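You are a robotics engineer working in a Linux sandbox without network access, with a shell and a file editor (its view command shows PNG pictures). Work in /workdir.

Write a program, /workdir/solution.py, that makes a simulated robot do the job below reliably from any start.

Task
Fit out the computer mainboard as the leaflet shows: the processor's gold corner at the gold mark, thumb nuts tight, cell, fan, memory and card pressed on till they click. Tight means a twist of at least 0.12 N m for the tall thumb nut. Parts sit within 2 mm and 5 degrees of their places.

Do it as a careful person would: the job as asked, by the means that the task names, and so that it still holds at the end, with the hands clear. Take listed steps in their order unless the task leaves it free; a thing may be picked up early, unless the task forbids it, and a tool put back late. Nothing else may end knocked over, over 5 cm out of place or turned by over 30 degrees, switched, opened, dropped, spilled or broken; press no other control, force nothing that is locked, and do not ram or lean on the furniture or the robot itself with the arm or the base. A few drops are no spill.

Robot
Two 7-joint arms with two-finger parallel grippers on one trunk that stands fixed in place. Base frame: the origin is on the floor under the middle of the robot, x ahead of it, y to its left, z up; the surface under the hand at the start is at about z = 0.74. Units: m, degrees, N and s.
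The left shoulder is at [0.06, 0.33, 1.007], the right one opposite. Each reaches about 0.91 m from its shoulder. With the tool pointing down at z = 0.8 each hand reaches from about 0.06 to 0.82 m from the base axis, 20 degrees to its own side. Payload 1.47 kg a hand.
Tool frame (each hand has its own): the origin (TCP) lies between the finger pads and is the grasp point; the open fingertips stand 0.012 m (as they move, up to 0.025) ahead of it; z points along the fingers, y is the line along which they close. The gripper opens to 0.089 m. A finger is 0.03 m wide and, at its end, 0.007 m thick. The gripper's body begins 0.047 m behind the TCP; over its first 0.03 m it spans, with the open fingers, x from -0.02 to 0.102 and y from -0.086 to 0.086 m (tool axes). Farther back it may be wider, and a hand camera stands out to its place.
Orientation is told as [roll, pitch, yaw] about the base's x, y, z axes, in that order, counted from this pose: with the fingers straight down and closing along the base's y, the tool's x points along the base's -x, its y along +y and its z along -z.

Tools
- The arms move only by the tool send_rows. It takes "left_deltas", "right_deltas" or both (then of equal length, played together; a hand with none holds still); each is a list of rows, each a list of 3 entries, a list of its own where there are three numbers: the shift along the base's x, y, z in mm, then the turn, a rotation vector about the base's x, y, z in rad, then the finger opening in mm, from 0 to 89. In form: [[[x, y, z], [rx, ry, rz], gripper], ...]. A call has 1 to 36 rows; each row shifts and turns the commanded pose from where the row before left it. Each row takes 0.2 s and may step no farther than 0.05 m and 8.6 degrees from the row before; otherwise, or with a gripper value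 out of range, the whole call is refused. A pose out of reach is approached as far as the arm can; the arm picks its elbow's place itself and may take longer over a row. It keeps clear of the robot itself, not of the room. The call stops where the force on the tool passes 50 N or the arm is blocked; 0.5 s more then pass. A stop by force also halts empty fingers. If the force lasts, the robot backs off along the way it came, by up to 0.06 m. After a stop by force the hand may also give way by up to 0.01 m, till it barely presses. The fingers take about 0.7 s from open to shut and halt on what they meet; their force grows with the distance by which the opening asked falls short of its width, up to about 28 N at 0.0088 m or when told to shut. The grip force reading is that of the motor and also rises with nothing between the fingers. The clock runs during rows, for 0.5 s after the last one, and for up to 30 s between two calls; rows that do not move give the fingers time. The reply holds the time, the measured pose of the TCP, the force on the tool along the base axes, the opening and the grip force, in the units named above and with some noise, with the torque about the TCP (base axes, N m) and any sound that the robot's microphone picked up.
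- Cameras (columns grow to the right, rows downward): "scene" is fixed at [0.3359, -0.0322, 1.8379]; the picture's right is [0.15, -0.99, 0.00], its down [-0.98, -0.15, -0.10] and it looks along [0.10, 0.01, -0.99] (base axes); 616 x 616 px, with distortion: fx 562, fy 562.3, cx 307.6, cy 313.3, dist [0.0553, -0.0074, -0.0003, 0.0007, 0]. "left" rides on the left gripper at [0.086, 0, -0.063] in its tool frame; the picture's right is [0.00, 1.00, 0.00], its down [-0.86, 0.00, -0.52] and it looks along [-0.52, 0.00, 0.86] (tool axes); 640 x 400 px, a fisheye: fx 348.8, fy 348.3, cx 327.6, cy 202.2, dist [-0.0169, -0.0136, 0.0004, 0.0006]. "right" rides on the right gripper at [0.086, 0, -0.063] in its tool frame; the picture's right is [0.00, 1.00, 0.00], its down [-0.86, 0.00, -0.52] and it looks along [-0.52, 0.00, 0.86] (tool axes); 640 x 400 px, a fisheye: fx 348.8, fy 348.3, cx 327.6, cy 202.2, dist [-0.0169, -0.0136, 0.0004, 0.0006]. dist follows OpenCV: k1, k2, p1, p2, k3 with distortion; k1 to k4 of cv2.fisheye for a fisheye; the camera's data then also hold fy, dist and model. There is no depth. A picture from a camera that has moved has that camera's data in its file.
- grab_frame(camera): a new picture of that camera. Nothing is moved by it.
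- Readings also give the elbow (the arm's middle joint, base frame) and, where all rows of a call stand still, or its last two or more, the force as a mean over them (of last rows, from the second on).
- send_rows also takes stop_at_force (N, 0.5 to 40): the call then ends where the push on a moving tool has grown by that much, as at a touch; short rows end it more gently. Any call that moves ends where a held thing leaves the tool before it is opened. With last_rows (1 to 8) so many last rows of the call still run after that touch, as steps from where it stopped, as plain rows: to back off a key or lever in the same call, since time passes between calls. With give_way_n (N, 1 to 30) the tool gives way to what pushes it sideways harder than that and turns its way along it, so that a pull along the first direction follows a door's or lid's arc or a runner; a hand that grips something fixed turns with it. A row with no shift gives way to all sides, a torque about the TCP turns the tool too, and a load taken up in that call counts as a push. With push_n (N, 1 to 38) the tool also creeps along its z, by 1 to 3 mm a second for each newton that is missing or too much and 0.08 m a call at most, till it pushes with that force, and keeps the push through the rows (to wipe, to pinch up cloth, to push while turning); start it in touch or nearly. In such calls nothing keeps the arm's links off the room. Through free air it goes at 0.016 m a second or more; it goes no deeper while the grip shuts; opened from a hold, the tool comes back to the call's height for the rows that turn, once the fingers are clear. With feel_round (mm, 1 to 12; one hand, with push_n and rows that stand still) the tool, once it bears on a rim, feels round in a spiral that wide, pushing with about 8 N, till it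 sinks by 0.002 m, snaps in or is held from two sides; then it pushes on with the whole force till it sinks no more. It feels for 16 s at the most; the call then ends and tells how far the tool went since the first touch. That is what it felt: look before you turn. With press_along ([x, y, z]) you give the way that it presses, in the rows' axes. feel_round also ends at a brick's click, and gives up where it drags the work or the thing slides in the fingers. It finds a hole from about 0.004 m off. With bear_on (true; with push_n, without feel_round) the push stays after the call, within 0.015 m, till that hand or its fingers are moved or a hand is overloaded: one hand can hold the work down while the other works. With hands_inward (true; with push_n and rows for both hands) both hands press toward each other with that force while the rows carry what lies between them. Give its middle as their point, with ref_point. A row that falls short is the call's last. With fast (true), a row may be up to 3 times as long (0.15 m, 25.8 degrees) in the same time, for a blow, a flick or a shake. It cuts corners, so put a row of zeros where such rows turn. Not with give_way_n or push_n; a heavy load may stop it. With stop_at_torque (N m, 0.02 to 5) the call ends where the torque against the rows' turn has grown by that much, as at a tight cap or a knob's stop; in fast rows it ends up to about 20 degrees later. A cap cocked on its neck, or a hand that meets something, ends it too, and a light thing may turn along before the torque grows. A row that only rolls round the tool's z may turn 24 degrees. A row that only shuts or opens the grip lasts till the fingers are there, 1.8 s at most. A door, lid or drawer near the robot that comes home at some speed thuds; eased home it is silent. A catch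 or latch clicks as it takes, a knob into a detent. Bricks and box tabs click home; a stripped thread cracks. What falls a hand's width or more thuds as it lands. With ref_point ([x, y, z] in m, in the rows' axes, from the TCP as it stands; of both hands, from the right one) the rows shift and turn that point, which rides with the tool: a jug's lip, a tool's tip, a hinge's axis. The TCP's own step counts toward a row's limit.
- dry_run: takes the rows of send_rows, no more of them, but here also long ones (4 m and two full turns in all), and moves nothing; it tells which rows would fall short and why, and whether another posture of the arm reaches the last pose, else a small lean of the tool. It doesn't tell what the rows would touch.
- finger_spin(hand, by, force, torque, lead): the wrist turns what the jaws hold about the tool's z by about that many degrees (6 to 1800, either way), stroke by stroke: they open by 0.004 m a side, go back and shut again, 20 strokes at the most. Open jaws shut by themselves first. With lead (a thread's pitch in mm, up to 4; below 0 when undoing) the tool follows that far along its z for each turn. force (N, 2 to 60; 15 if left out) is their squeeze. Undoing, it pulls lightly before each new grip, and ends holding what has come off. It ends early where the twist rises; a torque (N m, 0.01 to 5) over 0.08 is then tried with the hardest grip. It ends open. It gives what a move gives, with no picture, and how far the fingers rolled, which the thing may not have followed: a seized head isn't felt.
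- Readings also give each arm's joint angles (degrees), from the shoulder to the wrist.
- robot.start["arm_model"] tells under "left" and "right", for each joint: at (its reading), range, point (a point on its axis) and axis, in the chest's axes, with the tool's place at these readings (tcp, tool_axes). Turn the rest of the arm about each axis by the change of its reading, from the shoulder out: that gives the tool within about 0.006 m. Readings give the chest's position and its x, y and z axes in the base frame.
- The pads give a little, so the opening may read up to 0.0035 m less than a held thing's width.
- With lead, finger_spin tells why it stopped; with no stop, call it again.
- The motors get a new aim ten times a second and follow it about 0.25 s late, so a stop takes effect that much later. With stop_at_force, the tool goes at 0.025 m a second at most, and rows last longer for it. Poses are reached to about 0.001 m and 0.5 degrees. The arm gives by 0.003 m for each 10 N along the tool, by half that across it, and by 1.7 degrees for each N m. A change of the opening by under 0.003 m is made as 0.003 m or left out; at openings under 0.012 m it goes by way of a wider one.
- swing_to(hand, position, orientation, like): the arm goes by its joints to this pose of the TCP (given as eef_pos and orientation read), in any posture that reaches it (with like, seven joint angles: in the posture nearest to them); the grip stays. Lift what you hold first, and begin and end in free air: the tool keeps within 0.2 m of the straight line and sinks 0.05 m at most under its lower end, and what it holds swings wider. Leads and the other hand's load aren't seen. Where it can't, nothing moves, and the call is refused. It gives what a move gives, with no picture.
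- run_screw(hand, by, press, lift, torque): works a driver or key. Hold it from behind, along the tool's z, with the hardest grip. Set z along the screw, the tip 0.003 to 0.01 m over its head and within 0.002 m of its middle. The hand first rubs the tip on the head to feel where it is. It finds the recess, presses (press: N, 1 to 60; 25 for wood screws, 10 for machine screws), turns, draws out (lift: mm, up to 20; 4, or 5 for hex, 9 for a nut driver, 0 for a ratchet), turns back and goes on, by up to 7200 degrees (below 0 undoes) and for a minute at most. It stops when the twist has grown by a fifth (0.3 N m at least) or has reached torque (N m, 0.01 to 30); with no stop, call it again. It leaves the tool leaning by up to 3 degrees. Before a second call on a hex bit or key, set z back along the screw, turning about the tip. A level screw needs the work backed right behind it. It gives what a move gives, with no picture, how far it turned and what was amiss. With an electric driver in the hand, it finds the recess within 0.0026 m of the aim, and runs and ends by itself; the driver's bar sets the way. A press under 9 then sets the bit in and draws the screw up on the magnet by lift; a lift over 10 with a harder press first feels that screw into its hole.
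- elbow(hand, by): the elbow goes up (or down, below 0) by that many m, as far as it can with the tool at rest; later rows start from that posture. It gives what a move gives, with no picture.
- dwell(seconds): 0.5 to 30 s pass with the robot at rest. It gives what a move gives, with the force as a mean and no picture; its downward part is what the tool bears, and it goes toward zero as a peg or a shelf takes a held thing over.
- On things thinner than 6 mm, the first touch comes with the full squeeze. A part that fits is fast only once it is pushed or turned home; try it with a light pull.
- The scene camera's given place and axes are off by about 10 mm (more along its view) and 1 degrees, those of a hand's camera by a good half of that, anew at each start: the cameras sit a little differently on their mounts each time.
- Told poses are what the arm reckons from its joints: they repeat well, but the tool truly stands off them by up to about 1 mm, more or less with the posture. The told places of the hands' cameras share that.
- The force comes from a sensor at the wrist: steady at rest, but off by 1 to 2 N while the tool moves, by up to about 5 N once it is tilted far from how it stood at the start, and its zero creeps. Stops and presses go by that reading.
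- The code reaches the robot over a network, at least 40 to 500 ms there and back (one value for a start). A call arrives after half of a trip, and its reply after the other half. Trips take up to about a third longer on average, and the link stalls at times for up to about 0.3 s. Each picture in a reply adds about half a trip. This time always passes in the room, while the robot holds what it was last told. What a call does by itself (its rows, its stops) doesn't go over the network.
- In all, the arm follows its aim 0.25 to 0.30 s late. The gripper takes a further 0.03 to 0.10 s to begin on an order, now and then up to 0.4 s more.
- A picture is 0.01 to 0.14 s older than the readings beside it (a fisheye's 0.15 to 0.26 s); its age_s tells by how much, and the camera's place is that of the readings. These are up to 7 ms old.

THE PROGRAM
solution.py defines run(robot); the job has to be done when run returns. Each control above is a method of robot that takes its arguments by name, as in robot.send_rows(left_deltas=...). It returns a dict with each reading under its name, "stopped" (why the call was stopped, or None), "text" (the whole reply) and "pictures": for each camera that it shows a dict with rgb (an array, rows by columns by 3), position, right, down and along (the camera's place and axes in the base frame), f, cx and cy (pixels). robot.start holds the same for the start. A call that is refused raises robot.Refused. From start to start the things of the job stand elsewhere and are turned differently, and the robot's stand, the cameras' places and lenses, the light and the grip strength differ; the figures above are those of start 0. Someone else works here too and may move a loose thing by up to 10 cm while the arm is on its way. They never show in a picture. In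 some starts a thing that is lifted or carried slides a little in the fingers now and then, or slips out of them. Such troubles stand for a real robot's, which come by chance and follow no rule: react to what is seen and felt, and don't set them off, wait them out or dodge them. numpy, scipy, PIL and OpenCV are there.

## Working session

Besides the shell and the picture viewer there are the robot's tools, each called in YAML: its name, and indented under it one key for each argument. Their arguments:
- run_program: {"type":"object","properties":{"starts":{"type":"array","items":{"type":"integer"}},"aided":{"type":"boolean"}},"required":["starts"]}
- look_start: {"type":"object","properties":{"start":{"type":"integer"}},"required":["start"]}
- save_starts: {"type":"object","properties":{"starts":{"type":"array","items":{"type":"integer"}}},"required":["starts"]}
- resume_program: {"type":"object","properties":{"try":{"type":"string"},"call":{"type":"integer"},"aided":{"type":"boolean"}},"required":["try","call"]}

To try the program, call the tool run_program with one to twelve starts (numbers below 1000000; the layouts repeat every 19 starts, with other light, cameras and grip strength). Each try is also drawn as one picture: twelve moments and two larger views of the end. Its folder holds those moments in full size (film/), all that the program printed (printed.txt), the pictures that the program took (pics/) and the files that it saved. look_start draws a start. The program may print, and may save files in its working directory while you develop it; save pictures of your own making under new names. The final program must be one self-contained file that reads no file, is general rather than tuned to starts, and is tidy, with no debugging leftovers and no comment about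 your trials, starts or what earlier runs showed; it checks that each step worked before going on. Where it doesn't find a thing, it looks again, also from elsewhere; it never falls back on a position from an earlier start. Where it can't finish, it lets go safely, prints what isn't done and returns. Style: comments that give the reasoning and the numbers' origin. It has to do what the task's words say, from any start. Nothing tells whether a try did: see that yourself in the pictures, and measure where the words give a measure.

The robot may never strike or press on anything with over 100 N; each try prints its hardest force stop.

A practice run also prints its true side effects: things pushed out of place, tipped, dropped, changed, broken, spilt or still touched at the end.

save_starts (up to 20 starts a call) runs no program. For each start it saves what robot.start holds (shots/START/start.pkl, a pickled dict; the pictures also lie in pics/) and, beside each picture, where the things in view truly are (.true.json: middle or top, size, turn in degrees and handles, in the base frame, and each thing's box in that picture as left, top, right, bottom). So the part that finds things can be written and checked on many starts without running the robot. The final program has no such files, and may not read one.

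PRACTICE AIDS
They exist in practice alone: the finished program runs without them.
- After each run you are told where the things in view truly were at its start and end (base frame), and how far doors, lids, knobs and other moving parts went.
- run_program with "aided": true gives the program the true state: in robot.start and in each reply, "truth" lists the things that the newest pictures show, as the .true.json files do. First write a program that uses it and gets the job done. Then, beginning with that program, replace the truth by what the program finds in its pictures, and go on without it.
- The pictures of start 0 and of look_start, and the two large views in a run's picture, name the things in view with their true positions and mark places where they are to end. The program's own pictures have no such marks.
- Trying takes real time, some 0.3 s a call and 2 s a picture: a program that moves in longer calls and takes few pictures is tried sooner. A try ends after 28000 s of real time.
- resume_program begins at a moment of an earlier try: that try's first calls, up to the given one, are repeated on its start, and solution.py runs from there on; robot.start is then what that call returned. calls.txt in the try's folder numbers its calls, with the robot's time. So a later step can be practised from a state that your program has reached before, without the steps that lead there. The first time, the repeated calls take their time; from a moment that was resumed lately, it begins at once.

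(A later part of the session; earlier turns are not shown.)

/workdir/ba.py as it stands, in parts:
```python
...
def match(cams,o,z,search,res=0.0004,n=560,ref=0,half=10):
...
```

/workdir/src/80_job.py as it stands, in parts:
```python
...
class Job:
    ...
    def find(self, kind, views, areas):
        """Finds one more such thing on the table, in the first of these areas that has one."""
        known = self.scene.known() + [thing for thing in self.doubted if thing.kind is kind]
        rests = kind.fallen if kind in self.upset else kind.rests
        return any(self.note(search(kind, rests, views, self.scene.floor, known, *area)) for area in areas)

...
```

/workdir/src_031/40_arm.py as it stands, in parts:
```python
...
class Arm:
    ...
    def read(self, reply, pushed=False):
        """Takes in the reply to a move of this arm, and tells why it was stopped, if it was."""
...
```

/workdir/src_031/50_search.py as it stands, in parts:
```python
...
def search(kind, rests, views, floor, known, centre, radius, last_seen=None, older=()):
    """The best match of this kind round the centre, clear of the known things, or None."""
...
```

```bash
cd /workdir && cat > cs.py <<'E'
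import re,glob,sys
for f in sorted(glob.glob('runs/0%s_start*/log.txt'%sys.argv[1])):
    L=open(f).read().split('\n'); on=False; o=[]
    for i,l in enumerate(L):
        l=re.sub(r'\s+',' ',l)
        m=re.match(r'@ PLAN (.*?) \[(.*?)\] (\w+) (g\d+)',l)
        if m:
            on=m.group(1)=='cell'
            if on: o.append('\n    %s z%s'%(m.group(4),m.group(2).split()[-1]))
        if not on: continue
        if l.startswith('@ hold'):
            p=[re.search(r'-> \[([^\]]*)\] \[([^\]]*)\] F \[([^\]]*)\]',x) for x in L[i-2:i]]
            o.append(' '.join('%s/%s'%(m.group(1).split(',')[2].strip(),m.group(3).split(',')[2].strip()) for m in p if m)+' '+l[7:8]+l[l.find('['):])
        if l.startswith('@ load1'): o.append('t%s(%s)'%(re.search(r'tilt (\d+) yaw',l).group(1),re.search(r'tilt ([\d.]+) TRUE',l).group(1))+(l[l.find('TRUE-mid')+8:l.rfind(' tilt')] if o[-1][0]=='t' else ''))
        if l.startswith('@ lowered'): o.append('low '+l[10]+l[l.find('['):l.find(']')+1])
        if l.startswith('@ pressed'): o.append('P'+l[10])
        if l.startswith('@ IN PLACE'): o.append('home'+l[16]+l[l.find('TRUE-mid')+8:])
        if l.startswith('@ DROP'): o.append('DROP')
        if l.startswith('@ DONE'): on=False
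    if o: print(f.split('/')[1],' '.join(o).lstrip('\n '))
E
python3 cs.py '2[2-9]' | cut -c1-200 | grep -v DROP | tail -62; python3 cs.py 31 | cut -c1-220
```

```text
    g0 z742.5 
    g4 z743.1 
    g4 z742.9 767.1/-0.2 767.1/-0.3 T[-1.2 0. -0.4] t1(0.2) t1(0.0) [ 0.7 -0. 0.7] low T[-57.7 -42.1 2.7] PT
024_start113 g0 z752.5 776.7/0.3 776.7/0.4 T[-0.4 0. -0. ] t2(0.3) t2(0.1) [-0.7 -0.3 0.9] low T[-57.8 -42.4 3.2] PT
024_start96 g0 z752.5 775.7/0.3 775.7/0.0 T[-0.6 0. -0.6] t2(0.1) t2(0.1) [-0.6 -0.6 0.9] low T[-58.3 -41.6 3.4] PT
024_start97 g0 z752.6 
    g0 z752.6 777.3/0.1 777.5/0.1 T[-0.5 0. 0.3] 
    g0 z772.4 
    g0 z780.2 
    g0 z787.9 
    g0 z786.6 
    g0 z784.1 806.0/0.4 806.0/0.2 F  
    g0 z773.4 
    g0 z777.8 
    g4 z780. 
    g0 z778.1 
    g4 z772.7 
    g0 z781.7 
    g0 z771.2 
    g0 z780.2 
    g0 z783.9
    g18 z745.6 769.0/-0.1 769.2/0.2 T[-0. 0. -0.4] t109(102.1) 894.9/0.2 895.0/0.1 T[-0.8 0. -0.1] 
    g0 z742.5 766.5/-0.2 767.0/-0.3 T[-1. 0. 0.6] t7(0.4) t6(0.2) [-0.7 1.3 0.3] low T[-57.9 -41.7 3.2] PT
    g0 z745.7 
    g6 z748.3 771.7/0.4 772.0/0.4 T[ 0. 0. -0.1] t13(0.1) t13(0.1) [ 0.3 -0.3 2.9] low F[-58. -41.7 2.7] PT
    g0 z759.9 783.7/-0.1 785.4/3.7 T[-0.3 0. 2. ] t0(0.2) t0(0.2) [ 0.1 -1.4 1.5] low F[-58.6 -42. 1.7] PT
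    g0 z757.9 784.7/0.2 784.8/0.4 F  
    g0 z757.9 784.7/0.3 785.0/0.8 F  
    g0 z757.9 784.5/0.3 784.9/0.2 F  
    g0 z757.9 784.9/-0.1 785.0/0.2 F  
    g0 z757.9 784.6/-0.1 784.7/0.5 F  
    g0 z757.9 784.8/-0.2 785.3/0.0 F  
    g0 z757.9 782.4/0.4 784.8/3.8 F  
    g0 z757.9 784.7/0.5 785.0/0.1 F  
    g0 z757.9 784.5/0.0 784.7/0.7 F 
026_start191 g0 z752.7 775.7/-0.4 775.7/-0.2 T[-0.1 0. -1. ] t3(0.2) t3(0.1) [-0.3 -1.6 -0.2] low T[-58.1 -41.9 3.8] PT
026_start195 g0 z752.5 776.7/0.7 775.4/0.6 T[-0.3 0. -1.1] t2(0.3) t2(0.1) [-0.3 -0.2 0.3] low F[-57.9 -42.3 3.6] PT
026_start196 g0 z752.6 775.4/0.4 775.4/0.4 T[-0.3 0. -0.9] t2(0.0) t2(0.1) [ 0. -0.9 -0.1] low T[-58.1 -41.9 3.6] PT
026_start199 g0 z752.6 
    g0 z752.6 776.7/0.3 776.7/0.4 T[ 0. 0. -0.1] t1(0.1) t1(0.1) [-0.1 -0.3 0.6] low F[-57.8 -42. 2.5] PT
026_start200 g0 z752.4 776.5/0.0 776.5/-0.1 T[-0.5 0. 0. ] t5(0.2) t5(0.5) [-0.2 0.9 0.9] low F[-58.6 -42. 3. ] PT
026_start204 g0 z752.3 776.2/0.2 776.2/0.2 T[ 0. 0. -0.3] t4(0.0) t4(0.0) [-0.7 -1.1 0.1] low T[-58.7 -41.9 3.3] PT
026_start205 g0 z752.7 776.0/0.2 776.0/0.1 T[ 0.1 0. -0.5] t6(0.1) t6(0.2) [-0.2 -0.5 0.5] low T[-58.9 -42.2 3.3] PT
026_start206 g0 z752.6
026_start207 g0 z752.6 775.8/0.3 775.8/0.2 T[ 0.3 0. -0.1] t3(0.1) t3(0.2) [1.1 0.3 0.9] low T[-58.5 -42.4 2.6] PT
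026_start208 g0 z752.5 776.5/0.6 776.5/0.8 T[0.5 0. 0.2]
027_start195 g0 z752.5 774.7/0.6 774.7/0.5 T[-0.5 0. -1.9] t4(0.1) t5(0.2) [-0.2 -0.7 0.8] low T[-57.9 -42.6 4.1] PT
027_start199 g0 z752.6 775.3/0.2 774.5/0.2 T[ 0.1 0. -2.4] t2(0.2) t3(0.4) [0.8 0.1 0.6] low T[-58.1 -43.1 5.2] PT
027_start206 g0 z752.6 775.3/0.7 775.3/0.9 T[-0.2 0. -1.5] t4(0.1) t4(0.3) [-0.2 1.7 1.3] low T[-58.4 -41.9 3.7] PT
027_start208 g0 z752.5 775.1/0.7 775.1/0.7 T[ 0.2 0. -1.6] t3(0.2) t3(0.3) [ 0.2 -0.6 0.9] low T[-58.2 -41.9 4.1] PF PT
    g42 z750.1 
    g12 z751.1 774.4/0.0 774.4/-0.1 T[-0.4 0. -1.9] t41(40.1) 
    g18 z741.6 
    g0 z741.5 765.1/0.1 765.6/0.0 T[ 0.2 0. -0.4] t0(0.4) t1(0.5) [-1. -0.7 0.9] low F[-58.2 -41.9 3.1] PT
    g24 z751.6 772.4/0.1 772.5/0.2 T[ 0.1 0. -0.1] t39(40.0) 
    g0 z741.6 765.0/0.2 765.4/0.3 T[-0.6 0. -0.6] t0(0.2) t0(0.5) [-0.3 -0.3 0.1] low F[-58. -42.1 2.8] PT
    g42 z750.9 
    g0 z745.6 768.5/1.2 768.9/3.0 T[ 0.7 0. -0.4] t2(0.1) t2(0.3) [-0.2 -1.1 0.7] low F[-58.7 -41.7 2.8] PT
    g36 z753.3 773.1/0.0 773.0/0.0 T[-0.2 0. 0.5] t40(40.2) 
    g18 z741.7 
    g0 z741.6 764.6/0.2 764.9/1.9 F  
    g0 z741.6 764.8/1.5 765.1/2.3 T[ 0.3 0. -0.6] t7(0.2) t7(0.2) [0.2 2.4 1.7] low T[-56.8 -42.2 3.1] PT
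031_start228 g0 z752.7 774.3/0.1 774.3/0.3 T[ 0. 0. -1.8] t4(0.3) t4(0.0) [ 1. -1. -0.1] low T[-58. -42.1 4.6] PF PF PF homeF [2. 2. 1.8] tilt 10 yaw 112.0 
    g6 z760.5 782.1/0.7 784.5/4.1 T[-1.4 0. 0.5] t8(0.2) t8(6.7) [1.3 0. 1. ] low T[-57.9 -42.5 2.8] PT
031_start229 g0 z752.4 774.9/-0.1 775.0/-0.1 T[-0.1 0. -2. ] t4(0.3) t4(0.3) [ 0.4 -0.4 0.5] low T[-57.4 -42.2 4.5] PF PT
031_start230 g0 z752.6 775.3/-0.1 775.4/0.1 T[-0.2 0. -1.6] t4(0.2) t4(0.4) [0.3 0.1 1.2] low T[-58.4 -41.4 3.9] PF PF PT
031_start231 g0 z752.5 774.8/0.3 774.9/0.5 T[-0.3 0. -2.4] t3(0.2) t3(0.5) [-1. 0.1 0.4] low T[-58.3 -41.5 5.2] PF PF PF homeF [ 4.5 23.2 -1.3] tilt 0 yaw 168.0 
    g6 z758. 784.5/3.0 785.2/3.9 T[-0.7 0. 0.4] t11(0.2) t11(0.4) [-0.4 0.9 2.1] low F[-57.9 -41.6 1.9] PT
031_start232 g0 z752.7 775.7/-0.2 774.4/-0.2 T[-0. 0. -2.2] t3(0.1) t3(0.0) [ 0.1 -0. 0.9] low T[-57.8 -41.3 4.8] PT
031_start235 g0 z752.6 775.0/0.3 775.0/0.2 T[-0. 0. -1.8] t6(0.0) t6(0.1) [ 0.2 -0.4 0. ] low T[-57.3 -41.6 4. ] PF PF PF homeF [ 3.2 -3.2 2. ] tilt 0 yaw -140.0 
    g6 z761.1 785.3/0.3 786.2/1.9 T[ 0.3 0. -0.5] t3(0.2) t3(0.3) [ 0.3 -0.1 0.8] low F[-58.1 -42. 3.1] PT
031_start236 g0 z752.5 775.3/0.2 774.5/0.1 T[ 0.3 0. -2.4] t5(0.1) t5(0.1) [-0. -0.2 0.4] low T[-57.8 -41.6 4.9] PF PF homeT [-0.1 -0.2 -0.1] tilt 180 yaw 40.0
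031_start239 g0 z752.7 775.1/-0.5 775.2/-0.5 T[ 0. 0. -1.6] t5(0.2) t5(0.2) [-0.2 -0.7 0.7] low T[-57.5 -41.6 4. ] PT
031_start240 g0 z752.5 775.6/0.2 775.6/0.2 T[-0.1 0. -1.1] t2(0.1) t2(0.1) [-0.2 -0.1 -0.3] low T[-58. -42.1 3.3] PF PT
031_start241 g0 z752.8 774.9/0.7 774.7/0.8 T[ 0.4 0. -1.5] t1(0.0) t1(0.2) [ 0.2 -0.2 0.3] low T[-57.9 -42.1 4.3] PT
```

```bash
cd /workdir && cat > cp2.py <<'E'
import re,glob,sys,numpy as np
for f in sorted(glob.glob('runs/0%s_start*/log.txt'%sys.argv[1])):
    L=open(f).read().split('\n'); bz=None; on=False; low=''
    for l in L:
        l=re.sub(r'\s+',' ',l)
        if l.startswith('@ board'): bz=float(l[l.find('[')+1:l.find(']')].split()[2])
        if l.startswith('@ lowered'): low=l[10]+l[l.find('['):l.find(']')+1]
        if l.startswith('@ press_cell'): on=True; P=[]
        if on and l.startswith('#'):
            m=re.search(r'-> \[([^\]]*)\] \[([^\]]*)\] F \[([^\]]*)\]',l)
            if m and ' 3 rows' in l: P.append((float(m.group(1).split(',')[2])-bz,float(m.group(3).split(',')[2]),'click' in l or 'snap' in l,float(m.group(2).split(',')[1])))
        if on and l.startswith('@ pressed'):
            on=False; P=np.array(P[1:]); c=np.flatnonzero(P[:,2]); pre=P[:c[0]] if len(c) else P
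            pre=pre[pre[:,1]>1.5]
            print(f.split('/')[1],low,l[10],'lean %.0f'%P[0,3],'z@5N %.1f'%(np.interp(5,pre[:,1],pre[:,0]) if len(pre) else np.nan),'last F %.0f z %.1f'%(pre[-1,1],pre[-1,0]) if len(pre) else '','end z %.1f'%P[-1,0])
E
python3 cp2.py '2[2-9]'; python3 cp2.py 31
```

```text
022_start0 T[-58.2 -41.9 3.8] T lean 0 z@5N 30.0 last F 16 z 29.6 end z 28.4
022_start10 T[-58.4 -42.2 3.6] T lean 0 z@5N 29.4 last F 16 z 29.0 end z 28.1
022_start11 T[-58.2 -41.7 3.8] T lean -0 z@5N 29.8 last F 15 z 29.5 end z 28.6
022_start12 T[-57.5 -42.2 3.2] T lean -0 z@5N 29.8 last F 15 z 29.4 end z 28.4
022_start13 T[-58.7 -42.8 2.7] T lean 0 z@5N 29.1 last F 16 z 28.7 end z 27.6
022_start2 T[-58.4 -42.1 2.7] T lean 0 z@5N 29.0 last F 13 z 28.7 end z 27.7
022_start3 T[-58. -42.4 2.3] T lean 0 z@5N 29.1 last F 16 z 28.6 end z 27.8
022_start7 T[-57.9 -41.7 3.7] T lean 0 z@5N 30.4 last F 15 z 30.2 end z 29.0
022_start8 T[-58.5 -42.5 3. ] T lean -0 z@5N 30.0 last F 14 z 29.5 end z 28.6
023_start1 F[-57.4 -41.6 2.4] T lean 0 z@5N 30.2 last F 14 z 30.0 end z 29.0
024_start101 F[-58.1 -41.9 2.2] T lean 0 z@5N 29.7 last F 16 z 29.1 end z 28.1
024_start104 T[-58.3 -41.6 3.7] T lean 0 z@5N 30.2 last F 14 z 29.8 end z 29.0
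024_start105 T[-58.3 -42.1 3.1] T lean 0 z@5N 30.8 last F 16 z 30.3 end z 29.6
024_start108 T[-58.1 -42.5 3.4] F lean 0 z@5N 30.2 last F 40 z 29.2 end z 29.2
024_start108 T[-58.1 -42.5 3.4] F lean -0 z@5N 30.5 last F 37 z 29.5 end z 29.5
024_start108 T[-58.1 -42.5 3.4] F lean -0 z@5N 30.3 last F 36 z 29.3 end z 29.3
024_start108 T[-57.8 -41.6 2.7] T lean 0 z@5N 29.9 last F 13 z 29.7 end z 28.6
024_start109 F[-58.4 -41.8 2.3] T lean -0 z@5N 29.7 last F 13 z 29.4 end z 28.3
024_start110 F[-57.5 -41.2 2.4] T lean 0 z@5N 30.6 last F 15 z 30.2 end z 29.2
024_start111 T[-58.7 -42.1 3.1] T lean 0 z@5N 29.6 last F 12 z 29.2 end z 28.4
024_start112 T[-57.7 -42.1 2.7] T lean 0 z@5N 29.6 last F 15 z 29.1 end z 27.9
024_start113 T[-57.8 -42.4 3.2] T lean -0 z@5N 30.4 last F 17 z 30.0 end z 29.0
024_start96 T[-58.3 -41.6 3.4] T lean -0 z@5N 29.4 last F 14 z 29.0 end z 28.1
025_start109 T[-57.9 -41.7 3.2] T lean 0 z@5N 30.0 last F 13 z 29.7 end z 28.5
025_start111 F[-58. -41.7 2.7] T lean 0 z@5N 30.2 last F 14 z 29.5 end z 28.4
025_start113 F[-58.6 -42. 1.7] T lean 0 z@5N 30.4 last F 12 z 30.2 end z 29.1
026_start191 T[-58.1 -41.9 3.8] T lean 8 z@5N 31.5 last F 10 z 31.1 end z 30.0
026_start195 F[-57.9 -42.3 3.6] T lean 8 z@5N 31.2 last F 15 z 30.1 end z 29.5
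026_start196 T[-58.1 -41.9 3.6] T lean 8 z@5N 31.3 last F 19 z 30.2 end z 29.4
026_start199 F[-57.8 -42. 2.5] T lean 8 z@5N 31.3 last F 12 z 30.4 end z 29.7
026_start200 F[-58.6 -42. 3. ] T lean 8 z@5N 31.7 last F 18 z 30.5 end z 29.9
026_start204 T[-58.7 -41.9 3.3] T lean 8 z@5N 31.5 last F 13 z 30.6 end z 29.9
026_start205 T[-58.9 -42.2 3.3] T lean 8 z@5N 31.0 last F 11 z 30.5 end z 29.7
026_start207 T[-58.5 -42.4 2.6] T lean 8 z@5N 30.8 last F 15 z 29.9 end z 29.2
027_start195 T[-57.9 -42.6 4.1] T lean 8 z@5N 31.1 last F 14 z 30.1 end z 29.4
027_start199 T[-58.1 -43.1 5.2] T lean 8 z@5N 31.4 last F 11 z 30.7 end z 29.7
027_start206 T[-58.4 -41.9 3.7] T lean 8 z@5N 31.6 last F 14 z 30.5 end z 30.0
027_start208 T[-58.2 -41.9 4.1] F lean 8 z@5N 31.5 last F 38 z 30.1 end z 30.1
027_start208 T[-58.2 -41.9 4.1] T lean 8 z@5N 31.7 last F 12 z 30.6 end z 29.9
028_start192 F[-58.2 -41.9 3.1] T lean 8 z@5N 31.9 last F 14 z 30.9 end z 30.2
028_start193 F[-58. -42.1 2.8] T lean 8 z@5N 31.3 last F 20 z 30.3 end z 29.5
028_start197 F[-58.7 -41.7 2.8] T lean 8 z@5N 31.0 last F 14 z 30.2 end z 29.6
028_start202 T[-56.8 -42.2 3.1] T lean 8 z@5N 31.3 last F 10 z 30.9 end z 29.9
031_start228 T[-58. -42.1 4.6] F lean 8 z@5N 31.7 last F 40 z 30.8 end z 30.8
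031_start228 T[-58. -42.1 4.6] F lean 8 z@5N 30.8 last F 40 z 30.1 end z 30.1
031_start228 T[-58. -42.1 4.6] F lean 8 z@5N 31.5 last F 38 z 30.6 end z 30.6
031_start228 T[-57.9 -42.5 2.8] T lean 8 z@5N 30.5 last F 13 z 29.7 end z 29.0
031_start229 T[-57.4 -42.2 4.5] F lean 8 z@5N 32.2 last F 37 z 31.4 end z 31.4
031_start229 T[-57.4 -42.2 4.5] T lean 8 z@5N 31.7 last F 14 z 30.6 end z 30.0
031_start230 T[-58.4 -41.4 3.9] F lean 8 z@5N 31.4 last F 40 z 30.6 end z 30.6
031_start230 T[-58.4 -41.4 3.9] F lean 8 z@5N 32.1 last F 38 z 31.3 end z 31.3
031_start230 T[-58.4 -41.4 3.9] T lean 8 z@5N 31.5 last F 15 z 30.6 end z 29.8
031_start231 T[-58.3 -41.5 5.2] F lean 8 z@5N 28.2 last F 39 z 28.1 end z 28.1
031_start231 T[-58.3 -41.5 5.2] F lean 8 z@5N 31.1 last F 37 z 30.7 end z 30.7
031_start231 T[-58.3 -41.5 5.2] F lean 8 z@5N 30.4 last F 40 z 28.2 end z 28.2
031_start231 F[-57.9 -41.6 1.9] T lean 8 z@5N 32.3 last F 14 z 31.6 end z 30.6
031_start232 T[-57.8 -41.3 4.8] T lean 8 z@5N 31.6 last F 12 z 30.7 end z 29.8
031_start235 T[-57.3 -41.6 4. ] F lean 8 z@5N 31.1 last F 37 z 30.6 end z 30.6
031_start235 T[-57.3 -41.6 4. ] F lean 8 z@5N 32.0 last F 40 z 31.5 end z 31.5
031_start235 T[-57.3 -41.6 4. ] F lean 8 z@5N 31.2 last F 40 z 30.5 end z 30.5
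031_start235 F[-58.1 -42. 3.1] T lean 8 z@5N 31.7 last F 12 z 31.0 end z 30.0
031_start236 T[-57.8 -41.6 4.9] F lean 8 z@5N 31.8 last F 38 z 31.0 end z 31.0
031_start236 T[-57.8 -41.6 4.9] F lean 8 z@5N 32.0 last F 36 z 31.0 end z 31.0
031_start236 F[-18. 32.4 44.1] T lean 8 z@5N 32.4 last F 16 z 69.4 end z 68.6
031_start239 T[-57.5 -41.6 4. ] T lean 8 z@5N 31.5 last F 11 z 30.7 end z 30.2
031_start240 T[-58. -42.1 3.3] F lean 8 z@5N 31.3 last F 39 z 30.1 end z 30.1
031_start240 T[-58. -42.1 3.3] T lean 8 z@5N 31.2 last F 12 z 30.4 end z 29.5
031_start241 T[-57.9 -42.1 4.3] T lean 8 z@5N 30.8 last F 16 z 29.9 end z 29.3
```

```bash
cd /workdir && for r in 26_206 26_208 24_97; do echo == $r; ./lg $r | awk '/PLAN cell/{p=1} p{print} /setback/{if(p&&/slip|hold/)exit}' | grep -v -E '^#[0-9]+ . swing' | tail -9 | cut -c1-200; done; for r in 31_228 31_229 31_239 31_240; do echo == $r; ./lg $r | grep -B7 'hold False' | grep -v -E '^#[0-9]+ . swing' | cut -c1-200 | grep -E "examine|^#|hold"; done
```

```text
== 26_206
#236 R 3 [-0. 0. -0.] g20.0 -> [708.8,-270.4,901.8] [-0.2,30.8,-179.9] F [0.1,0.4,0.1] T [-0.06,0.02,-0.04] o20.0 0.0 
#239 R 3 [-0. 0.1 -0.] g20.0 -> [558.4,-240.2,902.0] [-0.1,31.1,-179.9] F [0.0,0.4,-0.1] T [-0.06,-0.01,-0.03] o20.0 0.0 
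#242 R 3 [-0. 0. -0.] g20.0 -> [428.5,-270.0,902.1] [-0.1,31.1,-179.9] F [0.1,0.6,0.1] T [-0.08,0.01,-0.06] o20.0 0.2 
#245 R 3 [-0. 0.1 -0.] g20.0 -> [398.6,-180.3,901.8] [0.0,30.9,179.9] F [0.3,0.4,0.2] T [-0.07,0.05,-0.04] o20.0 0.1 
#248 R 3 [-0.1 0.1 -0.] g20.0 -> [318.6,-40.0,902.0] [-0.1,30.9,179.8] F [0.4,0.5,0.0] T [-0.07,0.05,-0.04] o20.0 0.1 
@ find cell False 2s
@ PRINT Stopped,as no cell was found. Not done: 1 x cell,4 x spacer,1 x heat sink,4 x thumb nut,1 x fan,2 x memory stick,1 x card
#251 R 3 [0. 0. 0.] g20.0 -> [330.4,-319.9,980.1] [0.1,0.0,180.0] F [0.2,0.2,0.0] T [-0.03,0.03,0.0] o20.0 0.2 
@ END left: {'cell': 1,'spacer': 4,'heat sink': 1,'thumb nut': 4,'fan': 1,'memory stick': 2,'card': 1} calls 251 527 s wall,55 s cpu 240 MB
== 26_208
#131 L 5 [-45. -0. -25.] g32.0 -> [559.4,340.7,821.5] [0.0,0.1,-90.1] F [0.2,-0.2,0.7] T [0.03,0.03,-0.01] o32.0 0.1 
@ examine cell [559.7 340.4 750.9] yaw -0.0 tilt 0.0 share 1.00 ev 32 rest 0 TRUE-mid [0.3 -0.4 0.5] tilt 0 yaw -90.0 moved [0. -0.2 -0.] 0s
#133 L 3 [0.3 -0.3 -10.2] g32.0 -> [560.3,340.6,811.0] [0.0,0.1,-90.1] F [0.1,-0.1,0.6] T [0.01,0.01,-0.02] o32.0 0.1 
#134 L 11 [-0.6 -0.2 -26.7] g32.0 {'F': 5} -> [558.7,340.2,784.0] [0.0,0.1,-90.1] F [0.3,-0.3,0.8] T [0.06,0.05,-0.01] o32.0 0.0 
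#135 L 15 [1. 0.2 -7.7] g32.0 {'F': 3} -> [560.5,339.9,776.5] [0.3,-0.3,-89.6] F [0.0,-0.1,0.6] T [0.03,-0.01,-0.01] o32.0 0.0 
#136 L 3 [0 0 0] g10.0 -> [560.5,339.9,776.5] [0.3,-0.3,-89.6] F [0.1,-0.3,0.8] T [0.05,0.01,-0.01] o20.0 23.5 
@ hold True 20.0 of 20.0 [0.5 0. 0.2]
#137 L 7 [0. 0. 20.] g10.0 {'F': 10} -> [560.3,340.4,793.7] [0.3,-0.3,-89.5] F [-0.1,-0.2,0.5] T [0.05,0.0,-0.01] o10.0 0.0 ['stopped in row 5 (left hand): the held thing left the tool'] 
@ setback the cell has slipped out of the fingers
== 24_97
#184 L 11 [0.2 0.1 -26.4] g32.0 {'F': 5} -> [607.0,290.8,785.8] [-0.1,0.1,-180.0] F [0.0,0.2,0.0] T [-0.05,0.01,0.01] o32.1 0.0 
#185 L 17 [-0.2 -0.3 -8.6] g32.0 {'F': 3} -> [607.3,290.6,777.3] [0.3,-0.2,180.0] F [0.3,0.1,0.1] T [-0.03,0.04,0.0] o32.1 0.1 
#186 L 3 [0 0 0] g10.0 -> [607.3,290.6,777.5] [0.3,-0.2,180.0] F [0.2,0.3,0.1] T [-0.06,0.03,0.01] o20.1 24.0 
@ hold True 20.1 of 20.0 [-0.5 0. 0.3]
#187 L 7 [0. 0. 20.] g10.0 {'F': 10} -> [607.2,290.6,796.9] [0.3,-0.2,180.0] F [0.1,0.4,0.1] T [-0.08,0.02,0.0] o20.1 23.6 
#188 L 3 [0. 0. 25.] g10.0 -> [607.2,290.7,822.4] [0.3,-0.2,180.0] F [0.0,0.4,-0.2] T [-0.07,0.0,0.0] o20.1 23.9 
@ insert
#189 L 3 [0.1 0.4 13.] g10.0 -> [607.6,290.6,825.9] [0.3,-0.1,180.0] F [0.2,-0.1,0.0] T [0.0,0.04,0.0] o9.9 0.2 ['stopped in row 1 (left hand): the held thing left the tool'] 
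@ setback the cell has slipped out of the fingers
== 31_228
#287 L 3 [-0. 0. 0.] g24.0 -> [706.3,185.0,843.8] [0.0,0.0,165.3] F [-0.1,-0.4,0.3] T [0.05,-0.02,-0.01] o23.6 0.0 
#289 L 5 [11.4 43.5 -25.] g24.0 -> [717.7,227.9,818.7] [0.0,0.0,165.3] F [0.2,-0.3,0.3] T [0.06,0.03,-0.01] o23.6 0.0 
@ examine spacer [717.5 228.5 744.1] yaw 1.1 tilt 0.0 share 0.94 ev 68 rest 0 TRUE-mid [0.5 -0.5 -0.1] tilt 0 yaw -31.0 moved [0.2 0.2 -0.2] 0s
#291 L 3 [-0.2 0.6 -10.3] g24.0 -> [717.0,228.7,808.3] [0.1,0.0,165.3] F [0.5,-0.3,0.5] T [0.05,0.07,-0.02] o23.6 0.0 
#292 L 11 [0.5 -0.2 -26.9] g24.0 {'F': 5} -> [718.4,228.7,781.2] [0.1,0.0,165.3] F [0.4,0.0,0.5] T [-0.01,0.06,-0.01] o23.6 0.1 
#293 L 16 [-0.9 -0.2 -7.8] g24.0 {'F': 3} -> [716.4,228.8,773.0] [0.0,0.1,165.8] F [0.3,0.2,0.4] T [-0.03,0.04,-0.01] o23.6 0.1 
#294 L 3 [0 0 0] g2.0 -> [716.4,228.7,773.0] [-0.3,-0.3,165.8] F [0.6,-0.5,0.3] T [0.08,0.1,-0.02] o1.1 0.0 
@ hold False 1.1 of 12.0 
== 31_229
#200 L 3 [0. -0. -0.] g24.0 -> [456.0,174.2,840.2] [-0.3,0.1,164.8] F [0.3,-0.1,-0.1] T [0.01,0.04,0.0] o24.0 0.1 
#202 L 5 [11.7 43.5 -25.] g24.0 -> [467.8,217.9,815.0] [0.0,-0.2,164.8] F [0.0,0.2,-0.1] T [-0.02,0.01,0.0] o24.0 0.0 
@ examine spacer [467.9 217.6 739.8] yaw -0.1 tilt 0.0 share 0.92 ev 66 rest 0 TRUE-mid [0.1 0.4 0.2] tilt 0 yaw -69.0 moved [0.2 -0.2 -0.] 0s
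#204 L 3 [0.1 -0.3 -9.9] g24.0 -> [467.9,217.1,805.0] [0.0,0.2,165.2] F [0.2,-0.1,-0.1] T [0.01,0.04,0.0] o24.0 0.0 
#205 L 11 [0. 0.5 -26.9] g24.0 {'F': 5} -> [467.3,218.2,778.0] [0.0,0.2,164.8] F [0.3,0.2,-0.1] T [-0.02,0.04,0.01] o24.0 0.1 
#206 L 16 [0.6 -0.6 -7.9] g24.0 {'F': 3} -> [467.7,218.0,770.3] [0.0,0.2,164.8] F [0.3,0.1,-0.3] T [-0.02,0.03,0.01] o24.0 0.1 
#207 L 3 [0 0 0] g2.0 -> [467.8,218.0,770.3] [0.3,-0.2,164.8] F [0.2,0.2,-0.3] T [-0.03,0.03,0.01] o2.0 0.0 
@ hold False 2.0 of 12.0 
#734 L 3 [0. -0. 0.] g21.8 -> [698.0,82.9,836.1] [0.3,21.5,-134.9] F [-0.3,0.7,0.1] T [-0.09,-0.03,-0.02] o22.0 0.1 
#736 L 5 [50. -13.9 -20.1] g21.8 -> [747.8,69.2,815.6] [0.2,21.4,-135.0] F [-0.4,0.6,0.0] T [-0.07,-0.05,-0.03] o22.0 0.0 
@ examine thumb nut [739.4 60.7 745.] yaw 39.7 tilt 83.0 share 0.68 ev 50 rest 0 TRUE-mid [-0.5 0.9 0.2] tilt 83 yaw -136.0 moved [-0.3 -0.7 0.6] 1s
#738 L 3 [-0.9 -1.3 -9.5] 2deg g21.8 -> [746.9,67.7,806.5] [0.1,22.9,-136.2] F [-0.3,0.6,0.1] T [-0.09,-0.03,-0.03] o22.0 0.1 
#739 L 12 [-0. 0.2 -27.4] g21.8 {'F': 5} -> [746.6,67.8,778.9] [0.0,22.8,-135.8] F [-0.3,0.7,0.2] T [-0.1,-0.04,-0.05] o22.0 0.1 
#740 L 18 [0.3 0.1 -9.3] g21.8 {'F': 3} -> [747.3,67.6,770.0] [0.2,23.3,-136.2] F [-0.5,0.7,0.1] T [-0.09,-0.06,-0.05] o22.0 0.0 
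#741 L 3 [0 0 0] g0.0 -> [747.3,67.6,770.3] [0.2,23.3,-136.2] F [-0.7,0.7,0.5] T [-0.06,-0.08,-0.04] o15.2 27.5 
@ hold False 15.2 of 9.8 
== 31_239
#200 R 3 [-0. -0. 0.] g24.0 -> [460.3,27.6,839.4] [0.2,0.1,164.7] F [-0.1,0.2,-0.3] T [-0.03,0.0,0.0] o24.1 0.1 
#202 R 5 [11.8 43.4 -25.] g24.0 -> [471.9,70.7,815.2] [0.2,0.1,164.7] F [0.0,0.3,-0.4] T [-0.03,0.02,0.01] o24.1 0.0 
@ examine spacer [471.9 70.7 740.1] yaw -0.3 tilt 0.0 share 0.88 ev 62 rest 0 TRUE-mid [0.1 0.3 -0.1] tilt 0 yaw -99.0 moved [-0.2 -0.1 -0.2] 0s
#204 R 3 [-0. 0. -10.3] g24.0 -> [472.0,70.9,805.0] [-0.2,-0.3,164.7] F [-0.1,0.1,-0.3] T [-0.03,0.0,0.01] o24.1 0.1 
#205 R 12 [-0.1 -0.2 -27.1] g24.0 {'F': 5} -> [472.3,70.4,778.1] [0.1,0.1,164.7] F [0.0,0.3,-0.2] T [-0.05,0.01,0.0] o24.1 0.0 
#206 R 16 [-0.4 0.3 -8.2] g24.0 {'F': 3} -> [472.1,70.3,770.0] [0.1,0.1,164.7] F [-0.1,0.3,-0.3] T [-0.04,-0.01,0.01] o24.1 0.1 
#207 R 3 [0 0 0] g2.0 -> [472.1,70.3,770.0] [0.1,0.1,164.7] F [-0.2,0.2,-0.3] T [-0.02,-0.02,0.01] o2.0 0.0 
@ hold False 2.0 of 12.0 
== 31_240
#192 R 3 [0.1 0. 0.] g24.0 -> [468.7,161.5,841.2] [-0.1,-0.1,-45.0] F [0.0,0.0,-0.2] T [0.0,-0.01,0.0] o23.9 0.0 
#194 R 5 [-31.7 -31.9 -25.] g24.0 -> [436.8,128.9,816.3] [-0.1,-0.1,-45.0] F [0.2,0.0,0.1] T [-0.01,0.02,0.0] o23.9 0.1 
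@ examine spacer [437.7 129.9 740.] yaw 0.1 tilt 0.0 share 0.95 ev 70 rest 0 TRUE-mid [-0.7 -0.9 -0.] tilt 0 yaw 172.0 moved [0.5 0.7 -0.3] 0s
#196 R 3 [0.9 1. -10.2] g24.0 -> [438.5,130.2,805.9] [0.0,-0.1,-44.5] F [-0.2,0.0,0.3] T [0.0,-0.03,0.0] o23.9 0.1 
#197 R 11 [-0.8 -0.3 -26.8] g24.0 {'F': 5} -> [437.6,130.4,779.5] [0.0,0.1,-44.7] F [-0.3,0.0,0.3] T [-0.01,-0.06,0.01] o23.9 0.0 
#198 R 16 [0.1 -0.5 -8.4] g24.0 {'F': 3} -> [437.5,130.2,771.5] [0.0,0.1,-44.7] F [-0.1,-0.1,0.1] T [0.01,-0.03,0.01] o23.9 0.1 
#199 R 3 [0 0 0] g2.0 -> [437.4,130.1,770.4] [0.1,0.1,-45.2] F [-0.1,0.2,-0.2] T [-0.03,-0.03,0.0] o2.1 0.2 
@ hold False 2.1 of 12.0 
```

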